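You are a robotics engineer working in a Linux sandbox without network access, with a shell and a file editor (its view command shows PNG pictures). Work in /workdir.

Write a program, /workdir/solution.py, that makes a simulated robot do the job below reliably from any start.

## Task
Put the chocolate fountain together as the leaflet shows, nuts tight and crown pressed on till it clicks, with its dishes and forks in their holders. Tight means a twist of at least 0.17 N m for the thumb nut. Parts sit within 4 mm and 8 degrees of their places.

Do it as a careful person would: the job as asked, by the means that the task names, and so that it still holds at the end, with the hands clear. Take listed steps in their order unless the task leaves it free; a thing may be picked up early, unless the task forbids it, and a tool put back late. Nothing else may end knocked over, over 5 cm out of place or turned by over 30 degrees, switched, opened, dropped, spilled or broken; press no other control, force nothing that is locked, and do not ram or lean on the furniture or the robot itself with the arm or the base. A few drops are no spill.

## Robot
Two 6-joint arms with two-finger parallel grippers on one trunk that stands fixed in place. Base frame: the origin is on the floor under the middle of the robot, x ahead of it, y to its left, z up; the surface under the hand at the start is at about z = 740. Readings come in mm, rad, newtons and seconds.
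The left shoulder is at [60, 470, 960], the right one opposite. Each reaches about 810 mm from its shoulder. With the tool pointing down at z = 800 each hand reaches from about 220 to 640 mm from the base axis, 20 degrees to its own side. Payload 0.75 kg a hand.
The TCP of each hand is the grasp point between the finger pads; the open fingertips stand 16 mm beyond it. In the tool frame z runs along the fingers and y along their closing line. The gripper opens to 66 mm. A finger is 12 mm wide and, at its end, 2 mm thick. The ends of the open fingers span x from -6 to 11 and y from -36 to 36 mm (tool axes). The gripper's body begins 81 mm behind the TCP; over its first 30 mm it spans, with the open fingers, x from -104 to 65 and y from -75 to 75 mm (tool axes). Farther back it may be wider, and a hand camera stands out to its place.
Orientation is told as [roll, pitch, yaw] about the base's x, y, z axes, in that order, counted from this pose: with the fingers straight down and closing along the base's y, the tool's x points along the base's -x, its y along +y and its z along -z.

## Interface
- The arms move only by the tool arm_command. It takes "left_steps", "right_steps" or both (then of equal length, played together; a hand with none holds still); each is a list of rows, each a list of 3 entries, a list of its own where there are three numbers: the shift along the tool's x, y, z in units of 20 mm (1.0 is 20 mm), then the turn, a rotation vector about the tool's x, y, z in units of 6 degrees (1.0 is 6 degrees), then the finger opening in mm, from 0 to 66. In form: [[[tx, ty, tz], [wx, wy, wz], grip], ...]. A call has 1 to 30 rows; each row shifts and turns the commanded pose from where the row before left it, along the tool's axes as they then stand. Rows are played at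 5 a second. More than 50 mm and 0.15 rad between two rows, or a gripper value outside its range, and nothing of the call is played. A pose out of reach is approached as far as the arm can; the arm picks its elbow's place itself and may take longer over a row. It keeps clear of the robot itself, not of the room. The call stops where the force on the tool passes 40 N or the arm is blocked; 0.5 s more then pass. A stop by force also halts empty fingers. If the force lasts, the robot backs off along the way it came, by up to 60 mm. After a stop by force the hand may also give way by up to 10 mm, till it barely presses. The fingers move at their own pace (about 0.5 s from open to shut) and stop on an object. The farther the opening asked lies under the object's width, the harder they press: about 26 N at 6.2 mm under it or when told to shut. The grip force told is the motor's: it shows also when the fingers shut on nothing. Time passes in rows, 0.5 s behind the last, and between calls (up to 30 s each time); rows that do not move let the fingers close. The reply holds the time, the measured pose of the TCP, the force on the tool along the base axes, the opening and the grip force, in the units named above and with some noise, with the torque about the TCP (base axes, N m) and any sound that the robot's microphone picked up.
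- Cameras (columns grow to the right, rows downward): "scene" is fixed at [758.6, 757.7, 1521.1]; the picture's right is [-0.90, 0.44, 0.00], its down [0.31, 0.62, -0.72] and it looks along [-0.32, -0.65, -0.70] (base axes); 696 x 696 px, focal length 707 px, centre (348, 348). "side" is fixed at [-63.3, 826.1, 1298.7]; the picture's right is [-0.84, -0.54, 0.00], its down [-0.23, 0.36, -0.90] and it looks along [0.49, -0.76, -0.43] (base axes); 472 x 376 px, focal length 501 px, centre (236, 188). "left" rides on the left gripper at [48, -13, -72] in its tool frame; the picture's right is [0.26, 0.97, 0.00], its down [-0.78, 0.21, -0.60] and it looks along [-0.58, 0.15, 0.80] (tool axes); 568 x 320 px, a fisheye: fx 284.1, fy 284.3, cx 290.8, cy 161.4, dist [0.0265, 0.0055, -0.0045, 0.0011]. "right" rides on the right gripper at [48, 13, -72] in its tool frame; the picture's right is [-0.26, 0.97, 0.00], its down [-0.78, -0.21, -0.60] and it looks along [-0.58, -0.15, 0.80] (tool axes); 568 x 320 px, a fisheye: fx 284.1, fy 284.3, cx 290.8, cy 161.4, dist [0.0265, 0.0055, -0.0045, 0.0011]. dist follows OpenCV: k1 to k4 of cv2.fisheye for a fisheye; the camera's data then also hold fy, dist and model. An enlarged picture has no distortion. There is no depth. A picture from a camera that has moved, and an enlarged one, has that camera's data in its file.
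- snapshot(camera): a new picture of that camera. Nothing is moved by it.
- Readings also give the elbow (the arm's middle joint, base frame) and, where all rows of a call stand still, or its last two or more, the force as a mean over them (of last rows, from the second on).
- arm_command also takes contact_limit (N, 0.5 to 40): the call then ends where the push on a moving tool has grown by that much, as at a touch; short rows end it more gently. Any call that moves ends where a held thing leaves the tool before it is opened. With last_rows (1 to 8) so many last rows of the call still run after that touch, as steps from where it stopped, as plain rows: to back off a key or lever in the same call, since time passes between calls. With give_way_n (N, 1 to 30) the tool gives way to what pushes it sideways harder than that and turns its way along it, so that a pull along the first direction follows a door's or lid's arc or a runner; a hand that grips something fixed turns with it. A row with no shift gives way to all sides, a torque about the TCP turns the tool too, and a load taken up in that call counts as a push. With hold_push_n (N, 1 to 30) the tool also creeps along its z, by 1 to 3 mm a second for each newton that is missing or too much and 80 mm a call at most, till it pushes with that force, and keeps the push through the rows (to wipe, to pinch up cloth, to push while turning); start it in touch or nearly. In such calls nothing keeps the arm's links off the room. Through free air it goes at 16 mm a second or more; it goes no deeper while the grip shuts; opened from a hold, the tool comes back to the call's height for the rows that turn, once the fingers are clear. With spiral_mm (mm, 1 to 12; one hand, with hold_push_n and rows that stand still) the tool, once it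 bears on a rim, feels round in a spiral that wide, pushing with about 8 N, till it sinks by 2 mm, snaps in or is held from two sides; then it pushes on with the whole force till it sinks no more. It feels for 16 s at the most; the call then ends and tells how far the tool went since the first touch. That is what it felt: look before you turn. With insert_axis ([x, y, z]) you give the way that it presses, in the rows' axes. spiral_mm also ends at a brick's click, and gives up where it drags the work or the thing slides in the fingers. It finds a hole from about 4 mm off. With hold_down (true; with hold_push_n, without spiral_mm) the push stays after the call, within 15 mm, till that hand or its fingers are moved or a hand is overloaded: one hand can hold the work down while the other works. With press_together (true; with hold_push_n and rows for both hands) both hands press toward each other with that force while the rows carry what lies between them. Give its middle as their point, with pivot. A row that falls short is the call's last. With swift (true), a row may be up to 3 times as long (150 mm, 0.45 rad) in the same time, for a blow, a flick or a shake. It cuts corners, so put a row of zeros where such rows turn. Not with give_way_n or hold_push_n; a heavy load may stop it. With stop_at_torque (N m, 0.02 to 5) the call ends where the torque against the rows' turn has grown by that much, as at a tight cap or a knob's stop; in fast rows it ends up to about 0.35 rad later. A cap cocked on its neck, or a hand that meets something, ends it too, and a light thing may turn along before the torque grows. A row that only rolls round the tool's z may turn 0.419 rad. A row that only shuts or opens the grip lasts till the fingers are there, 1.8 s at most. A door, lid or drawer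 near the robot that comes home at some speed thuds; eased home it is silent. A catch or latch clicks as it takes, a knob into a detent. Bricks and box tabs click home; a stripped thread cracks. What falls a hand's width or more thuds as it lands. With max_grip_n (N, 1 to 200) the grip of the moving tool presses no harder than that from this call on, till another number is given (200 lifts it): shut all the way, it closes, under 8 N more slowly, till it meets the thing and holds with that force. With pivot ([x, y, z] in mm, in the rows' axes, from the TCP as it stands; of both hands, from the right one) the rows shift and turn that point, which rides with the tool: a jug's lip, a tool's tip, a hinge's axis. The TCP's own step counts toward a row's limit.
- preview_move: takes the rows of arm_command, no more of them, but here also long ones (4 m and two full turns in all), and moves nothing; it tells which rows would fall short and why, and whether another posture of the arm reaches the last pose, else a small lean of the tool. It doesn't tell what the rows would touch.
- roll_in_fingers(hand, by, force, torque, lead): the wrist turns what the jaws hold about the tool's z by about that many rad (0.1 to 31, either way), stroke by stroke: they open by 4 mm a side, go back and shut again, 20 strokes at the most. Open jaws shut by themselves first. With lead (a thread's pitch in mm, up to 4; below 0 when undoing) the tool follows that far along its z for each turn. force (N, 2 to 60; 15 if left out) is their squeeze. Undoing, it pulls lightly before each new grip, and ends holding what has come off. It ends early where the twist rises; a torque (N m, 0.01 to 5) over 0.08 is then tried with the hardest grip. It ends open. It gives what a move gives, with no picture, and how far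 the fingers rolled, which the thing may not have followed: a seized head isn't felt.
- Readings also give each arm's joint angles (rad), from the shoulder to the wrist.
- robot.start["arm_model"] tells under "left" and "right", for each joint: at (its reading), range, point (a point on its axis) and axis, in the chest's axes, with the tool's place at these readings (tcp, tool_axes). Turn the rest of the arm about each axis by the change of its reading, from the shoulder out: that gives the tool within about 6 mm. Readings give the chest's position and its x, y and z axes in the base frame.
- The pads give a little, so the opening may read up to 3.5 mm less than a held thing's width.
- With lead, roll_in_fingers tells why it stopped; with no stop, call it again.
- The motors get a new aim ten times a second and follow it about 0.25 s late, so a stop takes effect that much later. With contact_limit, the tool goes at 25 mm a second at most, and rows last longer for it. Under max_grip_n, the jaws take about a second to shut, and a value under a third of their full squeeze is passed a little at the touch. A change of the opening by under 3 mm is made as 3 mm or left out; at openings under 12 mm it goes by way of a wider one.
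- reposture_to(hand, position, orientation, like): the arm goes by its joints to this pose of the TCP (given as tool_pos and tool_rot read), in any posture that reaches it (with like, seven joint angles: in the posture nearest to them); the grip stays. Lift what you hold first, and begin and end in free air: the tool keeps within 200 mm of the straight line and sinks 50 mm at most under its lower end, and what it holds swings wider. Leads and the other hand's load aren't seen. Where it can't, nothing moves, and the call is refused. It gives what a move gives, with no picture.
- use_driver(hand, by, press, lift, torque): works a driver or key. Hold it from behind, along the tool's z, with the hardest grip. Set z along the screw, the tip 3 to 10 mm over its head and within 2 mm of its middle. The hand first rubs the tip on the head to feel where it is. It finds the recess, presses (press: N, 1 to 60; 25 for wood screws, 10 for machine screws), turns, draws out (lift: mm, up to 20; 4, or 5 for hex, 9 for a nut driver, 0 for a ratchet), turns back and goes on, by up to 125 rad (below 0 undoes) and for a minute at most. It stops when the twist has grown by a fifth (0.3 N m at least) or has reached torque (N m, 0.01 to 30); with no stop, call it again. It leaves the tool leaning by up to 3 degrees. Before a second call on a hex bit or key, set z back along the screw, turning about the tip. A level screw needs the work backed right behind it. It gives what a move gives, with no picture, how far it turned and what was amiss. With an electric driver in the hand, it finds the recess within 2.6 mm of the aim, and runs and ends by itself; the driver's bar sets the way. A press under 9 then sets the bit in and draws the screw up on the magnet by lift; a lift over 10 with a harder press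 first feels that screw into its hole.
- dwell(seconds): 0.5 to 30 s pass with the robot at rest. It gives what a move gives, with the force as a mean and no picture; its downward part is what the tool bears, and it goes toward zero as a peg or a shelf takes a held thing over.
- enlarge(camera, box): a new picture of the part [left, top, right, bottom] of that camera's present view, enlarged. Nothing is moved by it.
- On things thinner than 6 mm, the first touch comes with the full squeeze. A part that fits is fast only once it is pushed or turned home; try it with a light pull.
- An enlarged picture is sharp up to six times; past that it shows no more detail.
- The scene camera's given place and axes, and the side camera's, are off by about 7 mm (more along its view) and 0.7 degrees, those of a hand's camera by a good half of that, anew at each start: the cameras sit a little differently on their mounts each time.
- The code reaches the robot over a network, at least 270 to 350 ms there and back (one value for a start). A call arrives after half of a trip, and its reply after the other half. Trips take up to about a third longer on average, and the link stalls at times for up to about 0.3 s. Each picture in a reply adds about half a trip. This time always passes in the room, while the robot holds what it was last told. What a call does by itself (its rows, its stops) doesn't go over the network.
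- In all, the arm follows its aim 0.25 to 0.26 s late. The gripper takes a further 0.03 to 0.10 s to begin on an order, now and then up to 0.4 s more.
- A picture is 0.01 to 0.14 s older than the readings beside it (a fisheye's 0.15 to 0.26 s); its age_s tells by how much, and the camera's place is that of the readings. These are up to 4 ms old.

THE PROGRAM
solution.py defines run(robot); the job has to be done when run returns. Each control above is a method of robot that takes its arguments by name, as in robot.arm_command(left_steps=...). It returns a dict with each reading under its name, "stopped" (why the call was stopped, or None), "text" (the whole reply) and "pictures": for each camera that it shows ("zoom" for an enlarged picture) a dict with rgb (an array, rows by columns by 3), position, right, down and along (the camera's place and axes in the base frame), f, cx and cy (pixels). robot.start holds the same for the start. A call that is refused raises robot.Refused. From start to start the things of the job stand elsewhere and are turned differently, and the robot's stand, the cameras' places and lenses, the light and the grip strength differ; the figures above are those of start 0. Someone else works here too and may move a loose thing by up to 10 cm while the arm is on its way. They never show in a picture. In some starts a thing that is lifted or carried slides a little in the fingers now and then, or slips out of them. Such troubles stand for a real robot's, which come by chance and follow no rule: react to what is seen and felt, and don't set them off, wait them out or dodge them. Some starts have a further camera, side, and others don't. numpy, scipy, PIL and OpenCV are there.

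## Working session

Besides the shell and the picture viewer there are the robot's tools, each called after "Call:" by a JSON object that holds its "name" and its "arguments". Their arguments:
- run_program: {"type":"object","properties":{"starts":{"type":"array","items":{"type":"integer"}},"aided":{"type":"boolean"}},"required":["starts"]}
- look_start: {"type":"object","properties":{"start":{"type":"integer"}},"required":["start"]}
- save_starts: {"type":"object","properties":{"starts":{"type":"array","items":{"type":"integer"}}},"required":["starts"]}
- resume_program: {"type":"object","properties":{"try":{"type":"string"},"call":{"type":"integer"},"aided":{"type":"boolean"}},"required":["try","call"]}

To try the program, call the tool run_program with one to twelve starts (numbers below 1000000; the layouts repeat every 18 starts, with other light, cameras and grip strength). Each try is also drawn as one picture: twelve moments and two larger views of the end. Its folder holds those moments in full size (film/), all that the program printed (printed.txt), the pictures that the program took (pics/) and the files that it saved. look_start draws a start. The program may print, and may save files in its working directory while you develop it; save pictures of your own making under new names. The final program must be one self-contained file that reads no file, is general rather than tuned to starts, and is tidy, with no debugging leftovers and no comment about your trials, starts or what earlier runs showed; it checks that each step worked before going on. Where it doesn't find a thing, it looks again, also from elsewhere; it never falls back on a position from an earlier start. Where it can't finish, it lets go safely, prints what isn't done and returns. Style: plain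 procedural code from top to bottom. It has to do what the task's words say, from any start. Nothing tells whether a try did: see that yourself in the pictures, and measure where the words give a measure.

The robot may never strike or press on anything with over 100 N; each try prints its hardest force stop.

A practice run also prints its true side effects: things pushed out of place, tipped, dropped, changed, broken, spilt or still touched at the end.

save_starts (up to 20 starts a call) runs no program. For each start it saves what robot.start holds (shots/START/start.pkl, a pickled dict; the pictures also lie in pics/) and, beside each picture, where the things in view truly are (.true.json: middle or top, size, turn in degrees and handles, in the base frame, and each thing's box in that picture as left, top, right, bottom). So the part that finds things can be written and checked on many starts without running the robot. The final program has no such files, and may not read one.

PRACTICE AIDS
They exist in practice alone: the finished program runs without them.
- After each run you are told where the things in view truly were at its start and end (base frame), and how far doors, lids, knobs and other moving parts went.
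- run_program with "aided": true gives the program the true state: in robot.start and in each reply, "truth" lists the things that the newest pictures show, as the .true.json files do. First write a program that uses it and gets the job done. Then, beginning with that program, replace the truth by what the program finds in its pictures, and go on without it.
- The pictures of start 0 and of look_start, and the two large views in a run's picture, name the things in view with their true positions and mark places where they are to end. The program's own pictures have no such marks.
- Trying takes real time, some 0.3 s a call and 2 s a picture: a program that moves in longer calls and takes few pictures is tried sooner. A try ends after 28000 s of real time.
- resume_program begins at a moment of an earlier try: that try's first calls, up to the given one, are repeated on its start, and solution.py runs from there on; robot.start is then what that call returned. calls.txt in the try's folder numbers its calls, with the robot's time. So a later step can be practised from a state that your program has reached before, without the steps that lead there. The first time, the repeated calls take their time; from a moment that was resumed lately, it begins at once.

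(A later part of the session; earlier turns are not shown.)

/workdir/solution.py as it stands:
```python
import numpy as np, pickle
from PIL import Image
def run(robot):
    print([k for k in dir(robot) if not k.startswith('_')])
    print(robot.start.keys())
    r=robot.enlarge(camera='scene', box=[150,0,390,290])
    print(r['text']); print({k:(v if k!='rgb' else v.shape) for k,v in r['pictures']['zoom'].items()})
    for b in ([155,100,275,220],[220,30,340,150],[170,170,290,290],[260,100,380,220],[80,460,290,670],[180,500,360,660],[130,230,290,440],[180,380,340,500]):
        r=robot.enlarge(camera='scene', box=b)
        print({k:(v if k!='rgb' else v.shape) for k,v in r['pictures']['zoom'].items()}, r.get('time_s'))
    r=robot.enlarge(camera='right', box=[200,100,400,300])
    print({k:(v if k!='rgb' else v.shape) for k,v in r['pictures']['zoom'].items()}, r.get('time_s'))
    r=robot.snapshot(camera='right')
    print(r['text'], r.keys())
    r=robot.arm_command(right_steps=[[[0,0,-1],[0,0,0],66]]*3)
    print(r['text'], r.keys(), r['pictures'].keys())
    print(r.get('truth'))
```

Call:
{"name": "run_program", "arguments": {"starts": [1], "aided": true}}

```text
start 1: the program ran to its end; ended at 7 s after 12 calls; force stops 0; side effects: none; picture: runs/003_start1/film.png
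truly, at the start (base frame, mm): fountain bowl middle [519.0, 358.0, 770.0], turned 175.0 degrees; fountain tower middle [375.0, 370.0, 837.0], turned -90.0 degrees; fountain auger middle [660.0, -30.0, 845.0], turned -90.0 degrees; large fountain tier middle [595.0, -280.0, 769.0], turned -90.0 degrees; medium fountain tier middle [497.0, -414.0, 769.0], turned 6.0 degrees; small fountain tier middle [379.0, -240.0, 769.0], turned -156.0 degrees; sprinkle dish middle [376.0, -20.0, 770.0], turned -155.0 degrees; sprinkle dish middle [350.0, -130.0, 770.0], turned -90.0 degrees; dipping fork middle [659.0, 208.0, 831.0], turned -90.0 degrees; dipping fork middle [660.0, 150.0, 831.0], turned -90.0 degrees; dipping fork middle [659.0, 88.0, 831.0], turned -90.0 degrees; dipping fork middle [659.0, 28.0, 831.0], turned -90.0 degrees; thumb nut middle [316.0, 263.0, 759.0], turned 61.0 degrees; thumb nut middle [362.0, 258.0, 759.0], turned -2.0 degrees; fountain crown middle [341.0, 186.0, 775.0], turned -103.0 degrees; fountain base middle [515.0, 30.0, 798.0], turned -90.0 degrees
truly, at the end (base frame, mm): fountain bowl middle [519.0, 358.0, 770.0], turned 175.0 degrees; fountain tower middle [375.0, 370.0, 837.0], turned -90.0 degrees; fountain auger middle [660.0, -30.0, 845.0], turned -90.0 degrees; large fountain tier middle [595.0, -280.0, 769.0], turned -90.0 degrees; medium fountain tier middle [497.0, -414.0, 769.0], turned 6.0 degrees; small fountain tier middle [379.0, -240.0, 769.0], turned -156.0 degrees; sprinkle dish middle [376.0, -20.0, 770.0], turned -155.0 degrees; sprinkle dish middle [350.0, -130.0, 770.0], turned -90.0 degrees; dipping fork middle [659.0, 208.0, 831.0], turned -90.0 degrees; dipping fork middle [660.0, 150.0, 831.0], turned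 -90.0 degrees; dipping fork middle [659.0, 88.0, 831.0], turned -90.0 degrees; dipping fork middle [659.0, 28.0, 831.0], turned -90.0 degrees; thumb nut middle [316.0, 263.0, 759.0], turned 61.0 degrees; thumb nut middle [362.0, 258.0, 759.0], turned -2.0 degrees; fountain crown middle [341.0, 186.0, 775.0], turned -103.0 degrees; fountain base middle [515.0, 30.0, 798.0], turned -90.0 degrees
t_width', 'right_grip_force', 'right_joint angles', 'right_elbow', "right joints allow a turn about the tool's z of", 'chest position', 'chest axes', 'truth', 'pictures']) dict_keys([])
[{'name': 'fountain bowl', 'centre': [519.0, 358.0, 770.0], 'size': [191.0, 191.0, 36.0], 'yaw': 175.0, 'tilt': 0, 'foot_top_z': [752.0, 788.0]}, {'name': 'fountain tower', 'centre': [375.0, 370.0, 837.0], 'size': [140.0, 52.0, 170.0], 'yaw': -90.0, 'tilt': 0, 'foot_top_z': [752.0, 922.0]}, {'name': 'fountain auger', 'centre': [660.0, -30.0, 845.0], 'size': [18.0, 18.0, 186.0], 'yaw': -90.0, 'tilt': 0, 'foot_top_z': [752.0, 938.0]}, {'name': 'large fountain tier', 'centre': [595.0, -280.0, 769.0], 'size': [128.0, 128.0, 34.0], 'yaw': -90.0, 'tilt': 0, 'foot_top_z': [752.0, 786.0]}, {'name': 'medium fountain tier', 'centre': [497.0, -414.0, 769.0], 'size': [104.0, 104.0, 34.0], 'yaw': 6.0, 'tilt': 0, 'foot_top_z': [752.0, 786.0]}, {'name': 'small fountain tier', 'centre': [379.0, -240.0, 769.0], 'size': [80.0, 80.0, 34.0], 'yaw': -156.0, 'tilt': 0, 'foot_top_z': [752.0, 786.0]}, {'name': 'sprinkle dish', 'centre': [376.0, -20.0, 770.0], 'size': [51.0, 51.0, 36.0], 'yaw': -155.0, 'tilt': 0, 'foot_top_z': [752.0, 788.0]}, {'name': 'sprinkle dish', 'centre': [350.0, -130.0, 770.0], 'size': [51.0, 51.0, 36.0], 'yaw': -90.0, 'tilt': 0, 'foot_top_z': [752.0, 788.0]}, {'name': 'dipping fork', 'centre': [659.0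, 208.0, 831.0], 'size': [12.0, 12.0, 158.0], 'yaw': -90.0, 'tilt': 2, 'foot_top_z': [752.0, 910.0]}, {'name': 'dipping fork', 'centre': [660.0, 150.0, 831.0], 'size': [12.0, 12.0, 158.0], 'yaw': -90.0, 'tilt': 0, 'foot_top_z': [752.0, 910.0]}, {'name': 'dipping fork', 'centre': [659.0, 88.0, 831.0], 'size': [12.0, 12.0, 158.0], 'yaw': -90.0, 'tilt': 2, 'foot_top_z': [752.0, 910.0]}, {'name': 'dipping fork', 'centre': [659.0, 28.0, 831.0], 'size': [12.0, 12.0, 158.0], 'yaw': -90.0, 'tilt': 2, 'foot_top_z': [752.0, 910.0]}, {'name': 'thumb nut', 'centre': [316.0, 263.0, 759.0], 'size': [25.0, 25.0, 14.0], 'yaw': 61.0, 'tilt': 0, 'foot_top_z': [752.0, 766.0]}, {'name': 'thumb nut', 'centre': [362.0, 258.0, 759.0], 'size': [25.0, 25.0, 14.0], 'yaw': -2.0, 'tilt': 0, 'foot_top_z': [752.0, 766.0]}, {'name': 'fountain crown', 'centre': [341.0, 186.0, 775.0], 'size': [43.0, 43.0, 46.0], 'yaw': -103.0, 'tilt': 0, 'foot_top_z': [752.0, 798.0]}, {'name': 'fountain base', 'centre': [515.0, 30.0, 798.0], 'size': [380.0, 176.0, 92.0], 'yaw': -90.0, 'tilt': 0, 'foot_top_z': [752.0, 844.0]}]
```

```bash
cd /workdir; ls -R runs/003_start1 | head -60; cat runs/003_start1/calls.txt; head -c 5000 runs/003_start1/printed.txt
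```

```text
runs/003_start1:
calls.txt
film
film.png
pics
printed.txt
solution.py

runs/003_start1/film:
00_0s.png
01_0s.png
02_0s.png
03_5s.png
04_5s.png
05_5s.png
06_5s.png
07_5s.png
08_5s.png
09_7s.png
10_7s.png
11_7s.png

runs/003_start1/pics:
000_left.json
000_left.png
000_right.json
000_right.png
000_scene.json
000_scene.png
000_side.json
000_side.png
001_zoom.json
001_zoom.png
002_zoom.json
002_zoom.png
003_zoom.json
003_zoom.png
004_zoom.json
004_zoom.png
005_zoom.json
005_zoom.png
006_zoom.json
006_zoom.png
007_zoom.json
007_zoom.png
008_zoom.json
008_zoom.png
009_zoom.json
009_zoom.png
010_zoom.json
010_zoom.png
011_right.json
011_right.png
1 0.2 s enlarge
2 0.7 s enlarge
3 1.2 s enlarge
4 1.7 s enlarge
5 2.1 s enlarge
6 2.6 s enlarge
7 3.1 s enlarge
8 3.6 s enlarge
9 4.1 s enlarge
10 4.6 s enlarge
11 5.0 s snapshot
12 6.6 s arm_command
['Refused', 'start']
dict_keys(['stopped', 'text', 'time_s', 'left_tool_pos', 'left_tool_rot', 'left_ft_force', 'left_wrist_torque', 'left_width', 'left_grip_force', 'left_joint angles', 'left_elbow', 'right_tool_pos', 'right_tool_rot', 'right_ft_force', 'right_wrist_torque', 'right_width', 'right_grip_force', 'right_joint angles', 'right_elbow', 'chest position', 'chest axes', 'truth', 'pictures', 'arm_model'])
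2.40 times; it has an f, cx and cy of its own
{'position': array([ -57.1,  705.1, 1979.2]), 'right': array([-0.8074, -0.59  ,  0.    ]), 'down': array([-0.4665,  0.6384, -0.6123]), 'along': array([ 0.3612, -0.4944, -0.7906]), 'f': 2294.7, 'cx': 535.2, 'cy': 835.2, 'age_s': 0.089, 'rgb': (696, 696, 3)}
{'position': array([ -57.1,  705.1, 1979.2]), 'right': array([-0.8074, -0.59  ,  0.    ]), 'down': array([-0.4665,  0.6384, -0.6123]), 'along': array([ 0.3612, -0.4944, -0.7906]), 'f': 5545.5, 'cx': 1119.4, 'cy': 1438.4, 'age_s': 0.102, 'rgb': (696, 696, 3)} None
{'position': array([ -57.1,  705.1, 1979.2]), 'right': array([-0.8074, -0.59  ,  0.    ]), 'down': array([-0.4665,  0.6384, -0.6123]), 'along': array([ 0.3612, -0.4944, -0.7906]), 'f': 5545.5, 'cx': 742.4, 'cy': 1844.4, 'age_s': 0.114, 'rgb': (696, 696, 3)} None
{'position': array([ -57.1,  705.1, 1979.2]), 'right': array([-0.8074, -0.59  ,  0.    ]), 'down': array([-0.4665,  0.6384, -0.6123]), 'along': array([ 0.3612, -0.4944, -0.7906]), 'f': 5545.5, 'cx': 1032.4, 'cy': 1032.4, 'age_s': 0.06, 'rgb': (696, 696, 3)} None
{'position': array([ -57.1,  705.1, 1979.2]), 'right': array([-0.8074, -0.59  ,  0.    ]), 'down': array([-0.4665,  0.6384, -0.6123]), 'along': array([ 0.3612, -0.4944, -0.7906]), 'f': 5545.5, 'cx': 510.4, 'cy': 1438.4, 'age_s': 0.072, 'rgb': (696, 696, 3)} None
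{'position': array([ -57.1,  705.1, 1979.2]), 'right': array([-0.8074, -0.59  ,  0.    ]), 'down': array([-0.4665,  0.6384, -0.6123]), 'along': array([ 0.3612, -0.4944, -0.7906]), 'f': 3168.9, 'cx': 888.2, 'cy': -371.2, 'age_s': 0.085, 'rgb': (696, 696, 3)} None
{'position': array([ -57.1,  705.1, 1979.2]), 'right': array([-0.8074, -0.59  ,  0.    ]), 'down': array([-0.4665,  0.6384, -0.6123]), 'along': array([ 0.3612, -0.4944, -0.7906]), 'f': 3697.0, 'cx': 649.6, 'cy': -549.1, 'age_s': 0.097, 'rgb': (696, 696, 3)} None
{'position': array([ -57.1,  705.1, 1979.2]), 'right': array([-0.8074, -0.59  ,  0.    ]), 'down': array([-0.4665,  0.6384, -0.6123]), 'along': array([ 0.3612, -0.4944, -0.7906]), 'f': 3168.9, 'cx': 805.4, 'cy': 391.1, 'age_s': 0.053, 'rgb': (696, 696, 3)} None
{'position': array([ -57.1,  705.1, 1979.2]), 'right': array([-0.8074, -0.59  ,  0.    ]), 'down': array([-0.4665,  0.6384, -0.6123]), 'along': array([ 0.3612, -0.4944, -0.7906]), 'f': 4159.1, 'cx': 730.8, 'cy': -52.2, 'age_s': 0.065, 'rgb': (696, 696, 3)} None
{'position': array([ 229.1,  -71.7, 1143.3]), 'right': array([ 0.2548,  0.9669, -0.0124]), 'down': array([ 0.7794, -0.1979,  0.5945]), 'along': array([ 0.5724, -0.1612, -0.804 ]), 'f': 715.4, 'cx': 255.5, 'cy': 167.8, 'age_s': 0.186, 'rgb': (568, 568, 3)} None
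taken dict_keys(['stopped', 'text', 'taken', 'truth', 'pictures'])
time_s: 6.6
left_tool_pos: [303.6, 183.6, 1109.6]
left_tool_rot: [0.009, 0.007, 0.0]
left_ft_force: [-0.1, 0.1, -0.8]
left_wrist_torque: [0.03, -0.02, 0.0]
left_width: 66.1
left_grip_force: 0.1
left_joint angles: [0.866, 0.08, 0.0, 1.307, 0.0, 1.766, 0.866]
left_elbow: [114.1, 405.9, 1254.1]
right_tool_pos: [275.6, -87.1, 1132.0]
right_tool_rot: [-0.007, 0.004, 0.002]
right_ft_force: [-3.6, -5.0, -4.5]
right_wrist_torque: [0.06, -0.03, 0.02]
right_width: 66.1
right_grip_force: 0.1
right_joint angles: [1.058, 0.365, 0.0, 0.82, 0.0, 1.963, 1.056]
right_elbow: [140.2, -328.0, 1219.2]
right joints allow a turn about the tool's z of: [1.92, -4.014]
chest position: [-0.0, -0.0, 959.9]
chest axes: [[1.0, 0.0, 0.0], [0.0, 1.0, 0.0], [0.0, 0.0, 1.0]] dict_keys(['stopped', 'text', 'time_s', 'left_tool_pos', 'left_tool_rot', 'left_ft_force', 'left_wrist_torque', 'left_width', 'left_grip_force', 'left_joint angles', 'left_elbow', 'right_tool_pos', 'right_tool_rot', 'right_ft_force', 'right_wrist_torque', 'right_width', 'right_grip_force', 'right_joint angles', 'right_elbow', "right joints allow a turn about the tool's z of", 'chest position', 'chest axes', 'truth', 'pictures']) dict_keys([])
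[{'name': 'fountain bowl', 'centre': [519.0, 358.0, 770.0], 'size': [191.0, 191.0, 36.0], 'yaw': 175.0, 'tilt': 0, 'foot_top_z': [752.0, 788.0]}, {'name': 'fountain tower', 'centre': [375.0, 370.0, 837.0], 'size': [140.0, 52.0, 170.0], 'yaw': -90.0, 'tilt': 0, 'foot_top_z': [752.0, 922.0]}, {'name': 'fountain auger', 'centre': [660.0, -30.0, 845.0], 'size': [18.0, 18.0, 186.0], 'yaw': -90.0, 'tilt': 0, 'foot_top_z': [752.0, 938.0]}, {'name': 'large fountain tier', 'centre': [595.0, -280.0, 769.0], 'size': [128.0, 128.0, 34.0], 'yaw': -90.0, 'tilt': 0, 'foot_top_z': [752.0, 786.0]}, {'name': 'medium fountain tier', 'centre': [497.0, -414.0, 769
```

View /workdir/runs/003_start1/film.png

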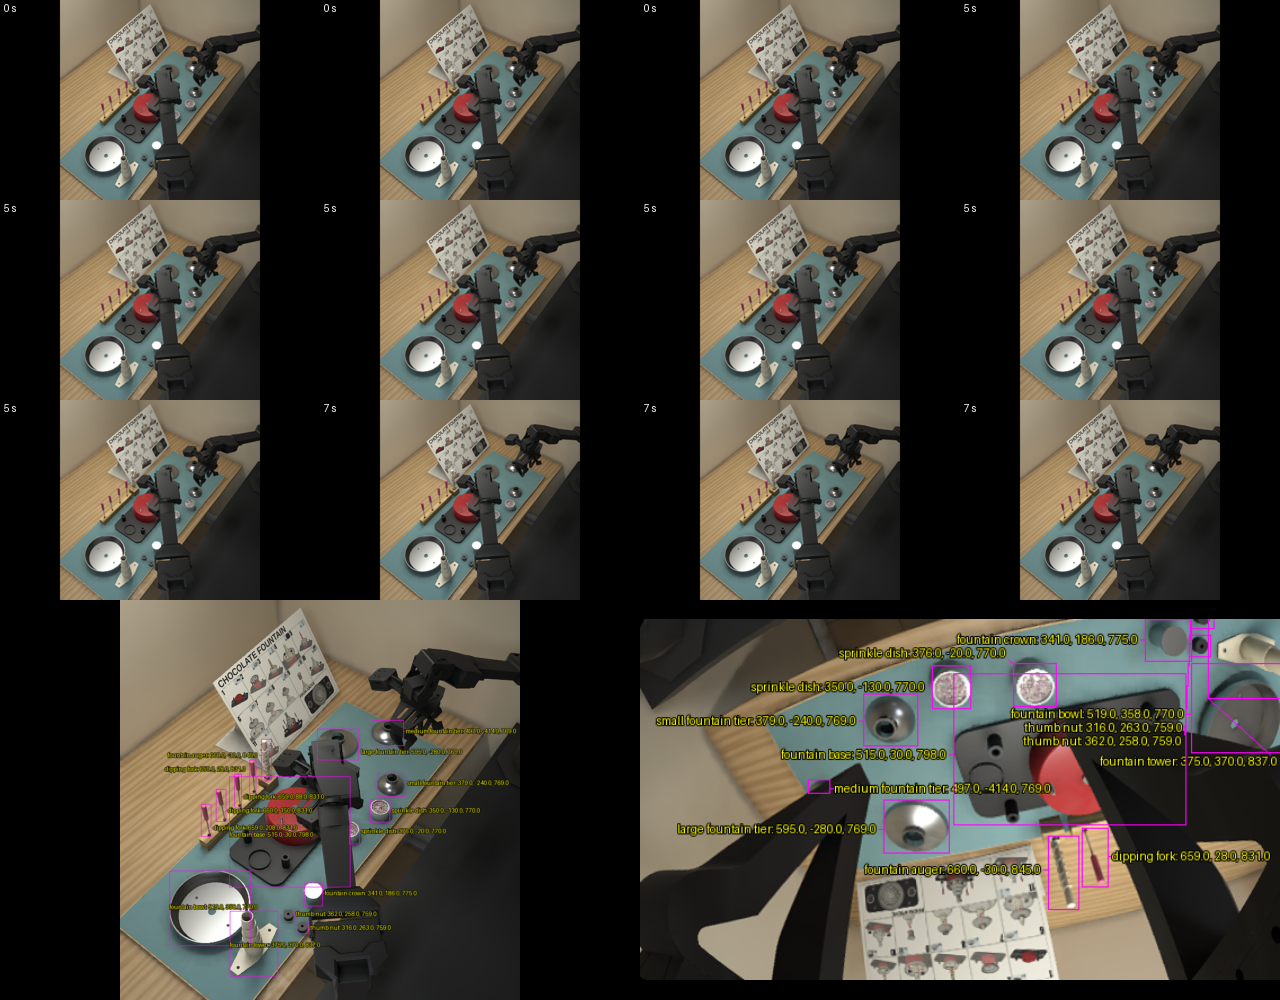

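View /workdir/runs/003_start1/pics/001_zoom.png

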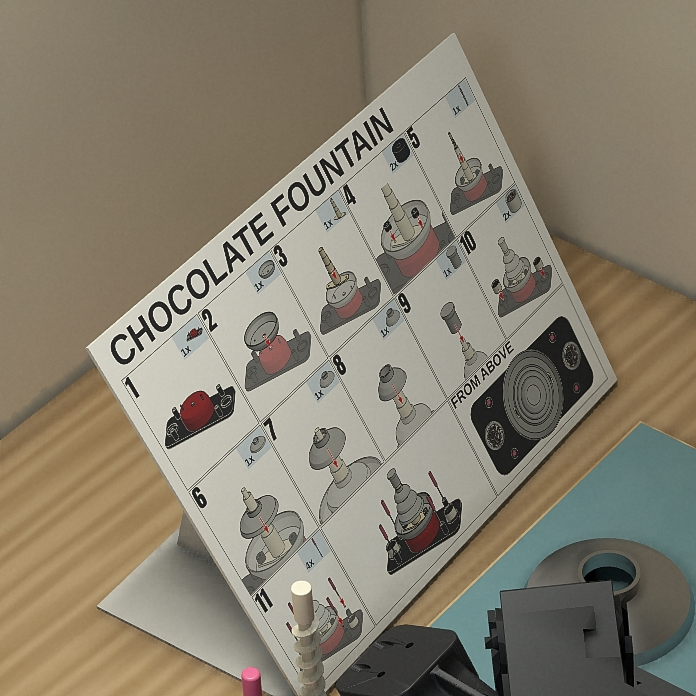

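```bash
cd /workdir; cat > mont.py <<'EOF'
import sys
from PIL import Image, ImageDraw
def mont(files,out,cols=2,size=None):
    ims=[Image.open(f).convert('RGB') for f in files]
    if size: ims=[i.resize((size,int(size*i.height/i.width)),Image.LANCZOS) for i in ims]
    w=max(i.width for i in ims);h=max(i.height for i in ims)
    rows=(len(ims)+cols-1)//cols
    W=Image.new('RGB',(w*cols,h*rows))
    for k,i in enumerate(ims):
        W.paste(i,((k%cols)*w,(k//cols)*h))
        ImageDraw.Draw(W).text(((k%cols)*w+3,(k//cols)*h+3),files[k].split('/')[-1],fill=(255,255,0))
    W.save(out)
if __name__=='__main__':
    mont(sys.argv[4:],sys.argv[1],int(sys.argv[2]),int(sys.argv[3]) or None)
EOF
python3 mont.py pics/m1.png 2 0 runs/003_start1/pics/00[2-5]_zoom.png; python3 mont.py pics/m2.png 2 0 runs/003_start1/pics/00[6-9]_zoom.png
```

```text
(no output)
```

View /workdir/pics/m1.png

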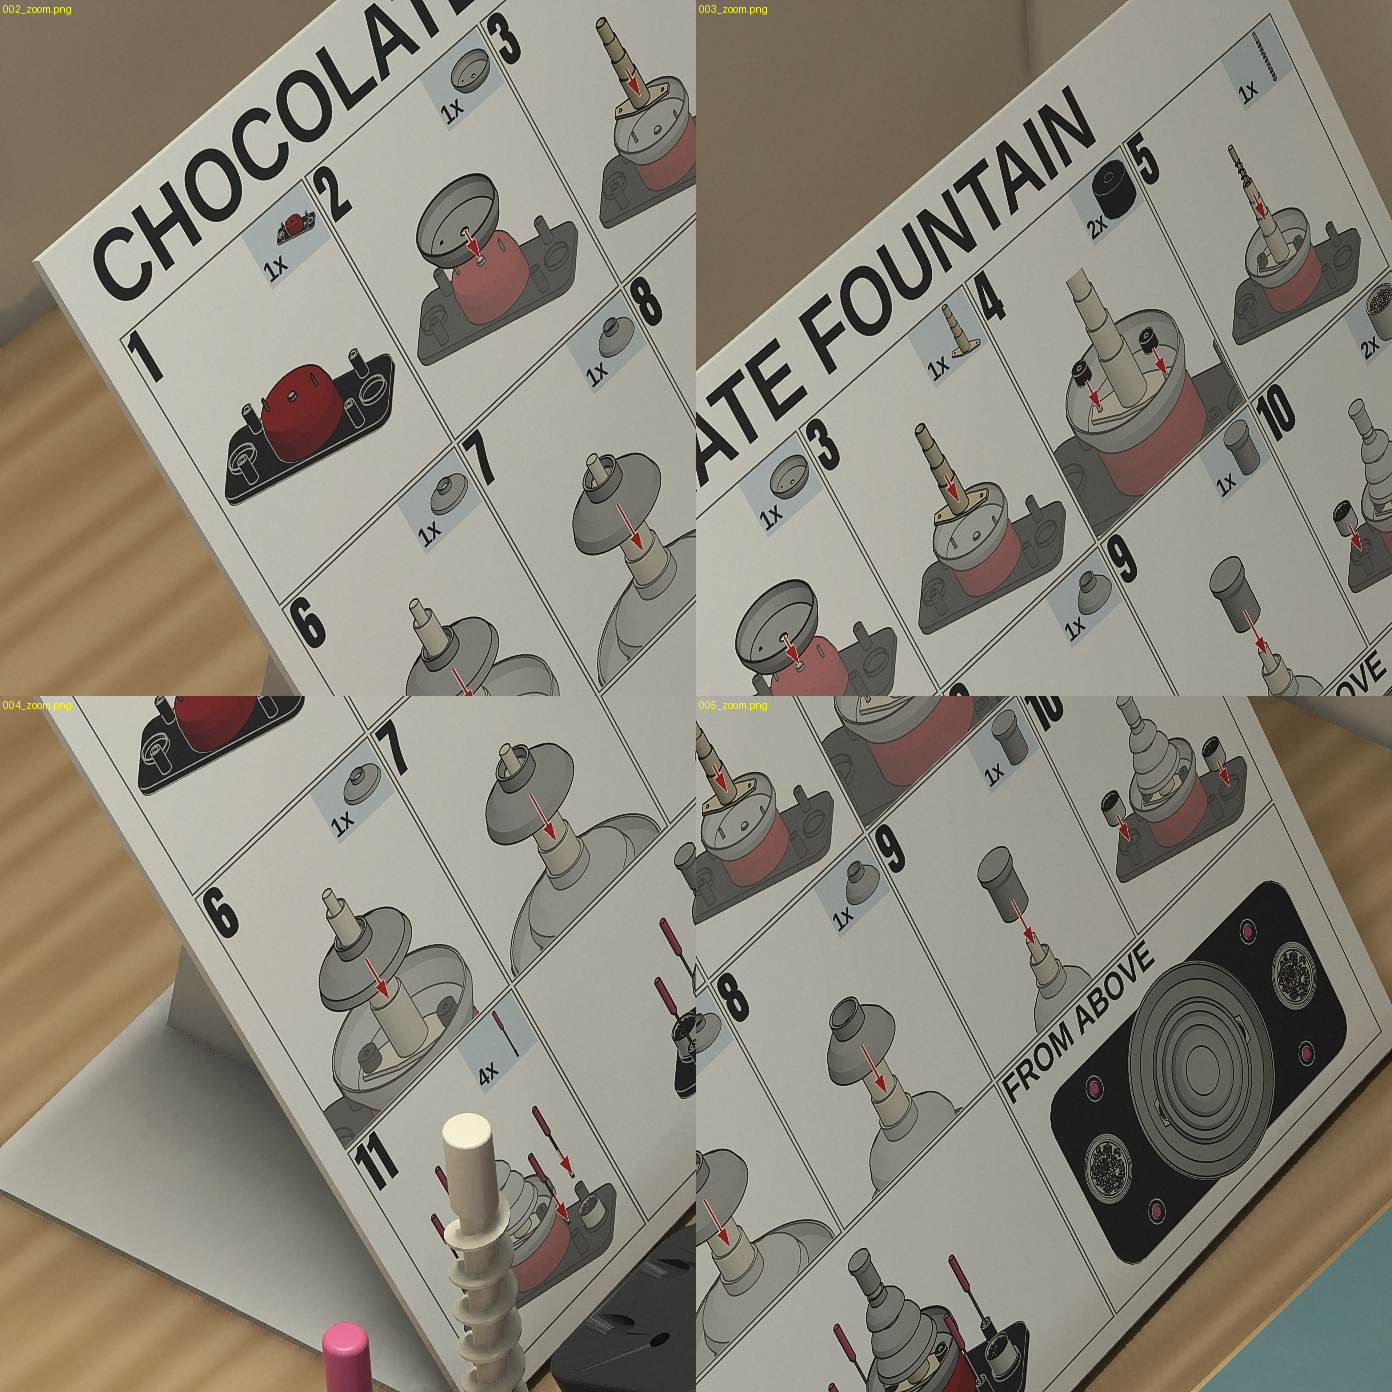

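View /workdir/pics/m2.png

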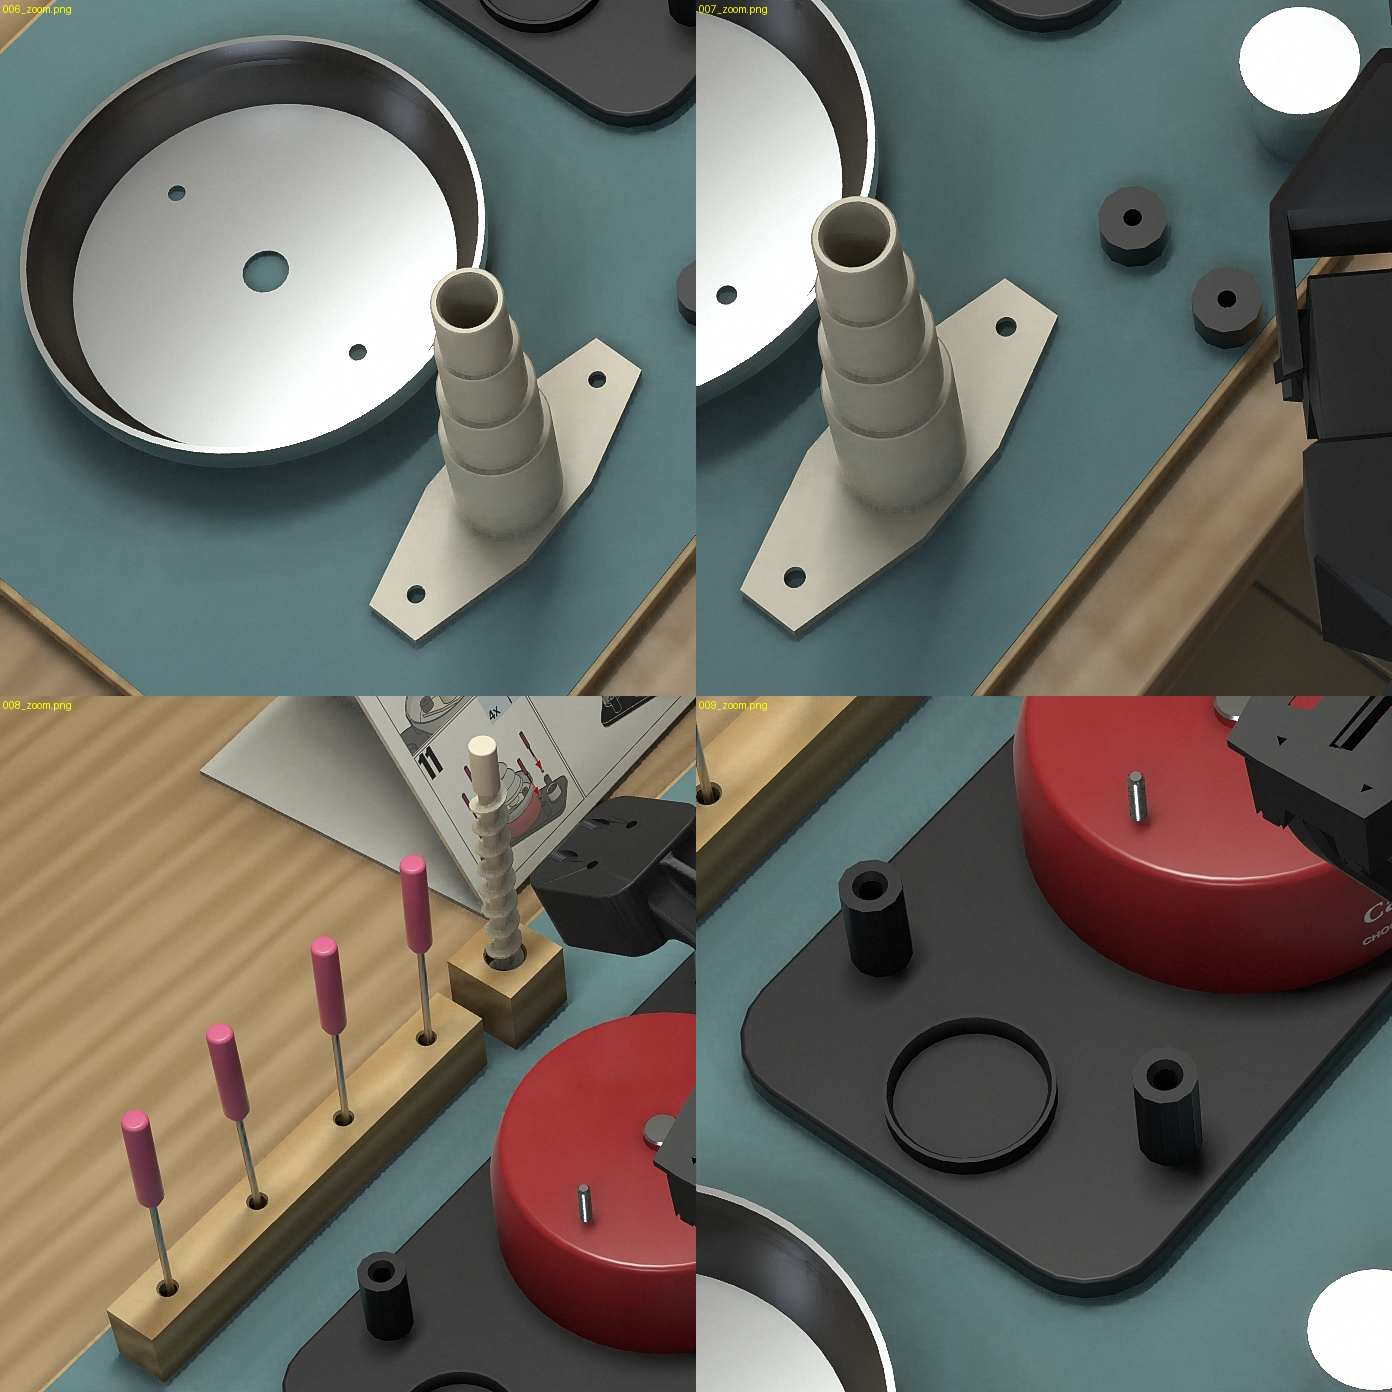

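```bash
mkdir -p /workdir/exp /workdir/src; cd /workdir; cat > exp/k0.py <<'EOF'
import numpy as np, pickle, time
from scipy.spatial.transform import Rotation as Rot
DOWN=np.diag([-1.,1,-1])
SH={'left':np.array([60,470,960.]),'right':np.array([60,-470,960.])}
SG={'left':-1,'right':1}
L1,L2,L3,OFF=305.94,300.0,199.7,0.1974
def rx(a): c,s=np.cos(a),np.sin(a); return np.array([[1,0,0],[0,c,-s],[0,s,c]])
def ry(a): c,s=np.cos(a),np.sin(a); return np.array([[c,0,s],[0,1,0],[-s,0,c]])
def rz(a): c,s=np.cos(a),np.sin(a); return np.array([[c,-s,0],[s,c,0],[0,0,1]])
def T(R,p):
    M=np.eye(4);M[:3,:3]=R;M[:3,3]=p;return M
def inv(M): return T(M[:3,:3].T,-M[:3,:3].T@M[:3,3])
def rv(R): return Rot.from_matrix(R).as_rotvec()
def ex(w): return Rot.from_rotvec(w).as_matrix()
def pose(r,h):
    a=r[h+'_tool_rot']; return T(rz(a[2])@ry(a[1])@rx(a[0])@DOWN,r[h+'_tool_pos'])
def joints(r,h):
    q=r[h+'_joint angles'];s=SG[h]; return np.array([s*q[0],q[1],q[3],s*q[4],q[5],s*q[6]])
TOOL=np.array([0,0,L3])
def fk(h,q):
    A=rz(q[0]); e=SH[h]+A@ry(q[1]+OFF)@[0,0,L1]; B=A@ry(q[1]+q[2]); w=e+B@[0,0,L2]
    R=B@rz(q[3])@ry(q[4])@rz(q[5]); return T(R,w+R@TOOL)
def ik(h,M,near=None):
    w=M[:3,3]-M[:3,:3]@TOOL-SH[h]; d=np.linalg.norm(w)
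    if d>L1+L2-0.5: return None
    a1=np.arctan2(w[1],w[0]); th=np.arctan2(np.hypot(w[0],w[1]),w[2])
    t1=th-np.arccos((L1*L1+d*d-L2*L2)/(2*L1*d)); t2=th+np.arccos((L2*L2+d*d-L1*L1)/(2*L2*d))
    W=(rz(a1)@ry(t2)).T@M[:3,:3]
    q5=np.arccos(np.clip(W[2,2],-1,1)); q4=np.arctan2(W[1,2],W[0,2]); q6=np.arctan2(W[2,1],-W[2,0])
    wr=lambda a:(a+np.pi)%(2*np.pi)-np.pi
    c=[np.array([a1,t1-OFF,t2-t1+OFF,q4,q5,q6]),np.array([a1,t1-OFF,t2-t1+OFF,wr(q4+np.pi),-q5,wr(q6+np.pi)])]
    if near is None: near=np.zeros(6)
    return min(c,key=lambda q:np.abs(q-near)[3:].sum())
def tool(p,az,tilt,roll=0):
    return T(rz(np.radians(az))@ry(-np.radians(tilt))@DOWN@rz(np.radians(roll)),p)
def row(A,B,g):
    D=inv(A)@B; return [list(map(float,D[:3,3]/20)),list(map(float,np.degrees(rv(D[:3,:3]))/6)),float(g)]
S={}
def init(robot):
    S['robot']=robot;S['r']=robot.start;S['log']=[]
    S['cmd']={h:pose(robot.start,h) for h in SH};S['g']={h:66. for h in SH}
def play(h,Ms,g=None,**kw):
    if g is not None:S['g'][h]=g
    for i in range(0,len(Ms),30):
        rows=[];A=S['cmd'][h]
        for B in Ms[i:i+30]: rows.append(row(A,B,S['g'][h]));A=B
        r=S['robot'].arm_command(**{h+'_steps':rows},**kw);S['cmd'][h]=A;S['r']=r
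        S['log'].append(dict(h=h,cmd=A,r={k:v for k,v in r.items() if k!='pictures'}))
        if r['stopped']: print('STOP',r['text']);break
    return r
def line(A,B,mm=30,rad=0.12):
    w=rv(A[:3,:3].T@B[:3,:3]);d=B[:3,3]-A[:3,3]
    n=max(1,int(np.ceil(max(np.linalg.norm(d)/mm,np.linalg.norm(w)/rad))))
    return [T(A[:3,:3]@ex(w*k/n),A[:3,3]+d*k/n) for k in range(1,n+1)]
def go(h,B,g=None,mm=30,**kw): return play(h,line(S['cmd'][h],B,mm),g,**kw)
def goj(h,B,g=None):
    q0=ik(h,S['cmd'][h],joints(S['r'],h));q1=ik(h,B,q0)
    n=int(np.abs(q1-q0).sum()/0.08)+1
    return play(h,[fk(h,q0+(q1-q0)*k/n) for k in range(1,n+1)],g)
def err(h):
    M=pose(S['r'],h);C=S['cmd'][h];q=joints(S['r'],h)
    return 't %.1f dp %s dw %s dq %s F %s'%(S['r']['time_s'],np.round(M[:3,3]-C[:3,3],1),np.round(np.degrees(rv(M[:3,:3]@C[:3,:3].T)),2),np.round(1000*(ik(h,M,q)-ik(h,C,q)),1),S['r'][h+'_ft_force'])
def sh(M,d): return T(M[:3,:3],M[:3,3]+np.array(d,float))
def cam(p): return T(np.array([p['right'],p['down'],p['along']]).T,p['position'])
def zoom_at(c,P,rad,pic=None):
    pic=pic or S['robot'].start['pictures'][c]
    C=cam(pic)
    if c in SH:
        C=pose(S['r'],c)@inv(pose(S['robot'].start,c))@C
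    v=C[:3,:3].T@(np.array(P,float)-C[:3,3]);d=np.linalg.norm(v)
    if c in SH:
        th=np.arccos(v[2]/d);k=pic['dist'];td=th*(1+k[0]*th**2+k[1]*th**4);uv=v[:2]/np.linalg.norm(v[:2])*td*pic['f']
    else: uv=v[:2]/v[2]*pic['f']
    uv=uv+[pic['cx'],pic['cy']];r=pic['f']*rad/d;H,W=pic['rgb'].shape[:2]
    return S['robot'].enlarge(camera=c,box=[int(max(0,uv[0]-r)),int(max(0,uv[1]-r)),int(min(W,uv[0]+r)),int(min(H,uv[1]+r))])
np.set_printoptions(suppress=True,linewidth=200,precision=3)
EOF
cat > exp/e1.py <<'EOF'
def run(robot):
    init(robot);h='left'
    print(fk(h,joints(robot.start,h))-pose(robot.start,h))
    for i in range(2):
        go(h,S['cmd'][h]);print('zero',err(h))
    A=tool([480,200,1000],-35,40)
    goj(h,A);print('goj',err(h));print(S['r']['text'])
    for i in range(3):
        go(h,S['cmd'][h]);print('zero',err(h))
    for ax in range(3):
        for d in [2]*5+[-2]*10+[2]*5:
            v=np.zeros(3);v[ax]=d
            go(h,sh(S['cmd'][h],v));print(ax,d,err(h))
    S['r']=robot.dwell(seconds=5);print('dwell',err(h))
    S['r']=robot.dwell(seconds=20);print('dwell',err(h))
    pickle.dump(S['log'],open('log.pkl','wb'))
EOF
cat exp/k0.py exp/e1.py > solution.py
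```

```text
(no output)
```

Call:
{"name": "run_program", "arguments": {"starts": [0]}}

```text
start 0: the program ran to its end; ended at 102 s after 68 calls; force stops 0; side effects: none; picture: runs/004_start0/film.png
truly, at the start (base frame, mm): fountain bowl middle [549.0, 384.0, 770.0], turned 89.0 degrees; fountain tower middle [319.0, 385.0, 837.0], turned -104.0 degrees; fountain auger middle [660.0, -30.0, 845.0], turned -90.0 degrees; large fountain tier middle [581.0, -239.0, 769.0], turned -93.0 degrees; medium fountain tier middle [602.0, -394.0, 769.0], turned -155.0 degrees; small fountain tier middle [425.0, -227.0, 769.0], turned 113.0 degrees; sprinkle dish middle [350.0, -40.0, 770.0], turned -90.0 degrees; sprinkle dish middle [306.0, -235.0, 770.0], turned 94.0 degrees; dipping fork middle [658.0, 208.0, 831.0], turned -90.0 degrees; dipping fork middle [660.0, 150.0, 831.0], turned -90.0 degrees; dipping fork middle [658.0, 88.0, 831.0], turned -90.0 degrees; dipping fork middle [659.0, 28.0, 831.0], turned -90.0 degrees; thumb nut middle [292.0, 195.0, 753.0], turned 79.0 degrees; thumb nut middle [308.0, 245.0, 759.0], turned -57.0 degrees; fountain crown middle [369.0, 241.0, 775.0], turned -37.0 degrees; fountain base middle [515.0, 30.0, 798.0], turned -90.0 degrees
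truly, at the end (base frame, mm): fountain bowl middle [549.0, 384.0, 770.0], turned 89.0 degrees; fountain tower middle [319.0, 385.0, 837.0], turned -104.0 degrees; fountain auger middle [660.0, -30.0, 845.0], turned -90.0 degrees; large fountain tier middle [581.0, -239.0, 769.0], turned -93.0 degrees; medium fountain tier middle [602.0, -394.0, 769.0], turned -155.0 degrees; small fountain tier middle [425.0, -227.0, 769.0], turned 113.0 degrees; sprinkle dish middle [350.0, -40.0, 770.0], turned -90.0 degrees; sprinkle dish middle [306.0, -235.0, 770.0], turned 94.0 degrees; dipping fork middle [658.0, 208.0, 831.0], turned -90.0 degrees; dipping fork middle [660.0, 150.0, 831.0], turned -90.0 degrees; dipping fork middle [658.0, 88.0, 831.0], turned -90.0 degrees; dipping fork middle [659.0, 28.0, 831.0], turned -90.0 degrees; thumb nut middle [292.0, 195.0, 753.0], turned 79.0 degrees; thumb nut middle [308.0, 245.0, 759.0], turned -57.0 degrees; fountain crown middle [369.0, 241.0, 775.0], turned -37.0 degrees; fountain base middle [515.0, 30.0, 798.0], turned -90.0 degrees
1, -1.8, 1.8]
1 2 t 54.2 dp [ 0.9 -1.  -0.1] dw [ 0.14  0.05 -0.05] dq [-1.4  4.8 -6.9  3.6  4.1 -2.6] F [1.8, -1.5, 0.6]
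2 2 t 55.2 dp [ 0.6 -0.6 -2.5] dw [ 0.18  0.1  -0.05] dq [-0.9  6.3 -0.8  2.4 -2.4 -0.9] F [0.4, -0.2, -0.2]
2 2 t 56.3 dp [-0.4 -0.1 -5.5] dw [ 0.4   0.57 -0.12] dq [-0.3  9.1  2.  -1.1  1.1  2.7] F [-0.5, -0.7, -1.5]
2 2 t 57.4 dp [-0.8  0.1 -7.7] dw [ 0.47  0.66 -0.12] dq [-0.5 10.7  6.7 -1.2 -3.3  2.9] F [0.1, -0.4, -1.4]
2 2 t 58.4 dp [ -1.4   0.5 -10. ] dw [ 0.7   0.99 -0.12] dq [-0.6 13.3  8.4 -0.2 -0.5  2.1] F [-1.9, 1.5, -2.5]
2 2 t 59.5 dp [ -1.8   0.7 -11.6] dw [0.79 1.13 0.05] dq [-1.8 14.5 11.1  4.8 -1.7 -5.2] F [-0.4, 0.0, -2.3]
2 -2 t 60.6 dp [-1.2  0.5 -8.6] dw [ 0.76  1.08 -0.12] dq [-0.4 13.   2.9  0.4  7.2  1.5] F [-0.9, 0.7, -1.6]
2 -2 t 61.6 dp [-0.7  0.1 -5.7] dw [ 0.56  0.8  -0.07] dq [-0.8  9.9 -0.5  1.7  7.7 -0.8] F [1.2, -1.0, 0.2]
2 -2 t 62.7 dp [ 0.1  0.3 -3. ] dw [ 0.4   0.57 -0.12] dq [ 1.3  7.1 -4.2 -2.2  9.4  4.6] F [1.3, -0.8, 0.7]
2 -2 t 63.8 dp [ 1.   0.  -0.7] dw [ 0.23  0.33 -0.12] dq [ 2.   5.8 -8.4 -3.4  9.9  6. ] F [2.3, -1.2, 1.3]
2 -2 t 64.8 dp [ 0.6  0.4 -0.1] dw [ 0.23  0.33 -0.01] dq [ 1.7  3.4 -7.4 -0.4 11.1  1.6] F [2.6, -1.2, 1.7]
2 -2 t 65.9 dp [0.8 0.4 1.6] dw [0.14 0.12 0.03] dq [ 1.5  0.7 -8.   1.4 10.4 -0.2] F [2.8, -0.9, 2.3]
2 -2 t 67.0 dp [0.9 0.5 2.8] dw [ 0.    0.01 -0.01] dq [ 2.5 -1.5 -8.  -2.1  9.8  3.5] F [1.7, -2.3, 1.3]
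2 -2 t 68.1 dp [0.3 0.8 3.1] dw [ 0.    0.01 -0.01] dq [ 2.3 -4.  -5.8 -1.9 10.1  3.2] F [3.2, -0.7, 1.7]
2 -2 t 69.2 dp [0.5 0.9 4.2] dw [ 0.01 -0.14  0.07] dq [ 1.8 -5.7 -6.6  2.7 10.3 -1.3] F [2.2, -1.2, 1.8]
2 -2 t 70.2 dp [0.6 0.8 5.9] dw [-0.06 -0.23  0.07] dq [ 1.7 -7.9 -8.8  2.9 12.8 -1.7] F [1.5, -1.1, 2.2]
2 2 t 71.3 dp [0.6 1.  3.4] dw [-0.06 -0.23  0.07] dq [ 2.2 -5.3 -3.4  1.3  4.7  0.4] F [0.6, 0.4, 0.7]
2 2 t 72.4 dp [0.2 1.1 1. ] dw [ 0.01 -0.14  0.07] dq [ 1.8 -3.1  1.3  1.3 -0.2  0.3] F [-0.5, 0.0, -0.6]
2 2 t 73.4 dp [-0.5  1.5 -1.5] dw [ 0.1   0.15 -0.01] dq [ 2.7 -1.   5.2 -3.5 -0.9  5.4] F [-1.0, 0.4, -1.2]
2 2 t 74.5 dp [-1.4  1.8 -4.4] dw [ 0.33  0.48 -0.01] dq [ 1.9  1.7  8.8 -1.8 -0.3  3.5] F [-2.7, 2.3, -2.3]
2 2 t 75.6 dp [-1.4  1.8 -5.6] dw [0.4  0.57 0.11] dq [ 1.2  3.6  9.6  1.7 -1.2 -1.5] F [-2.4, 1.8, -1.7]
dwell t 81.4 dp [-0.6  1.1 -3.7] dw [ 0.3   0.43 -0.01] dq [ 1.5  3.8  4.  -1.1  1.4  2.5] F [-0.7, 0.8, -1.0]
dwell t 102.3 dp [ 0.   0.4 -1.7] dw [ 0.27  0.31 -0.09] dq [ 0.9  3.6 -1.9 -0.7  5.5  3. ] F [0.5, 0.7, -1.2]
```

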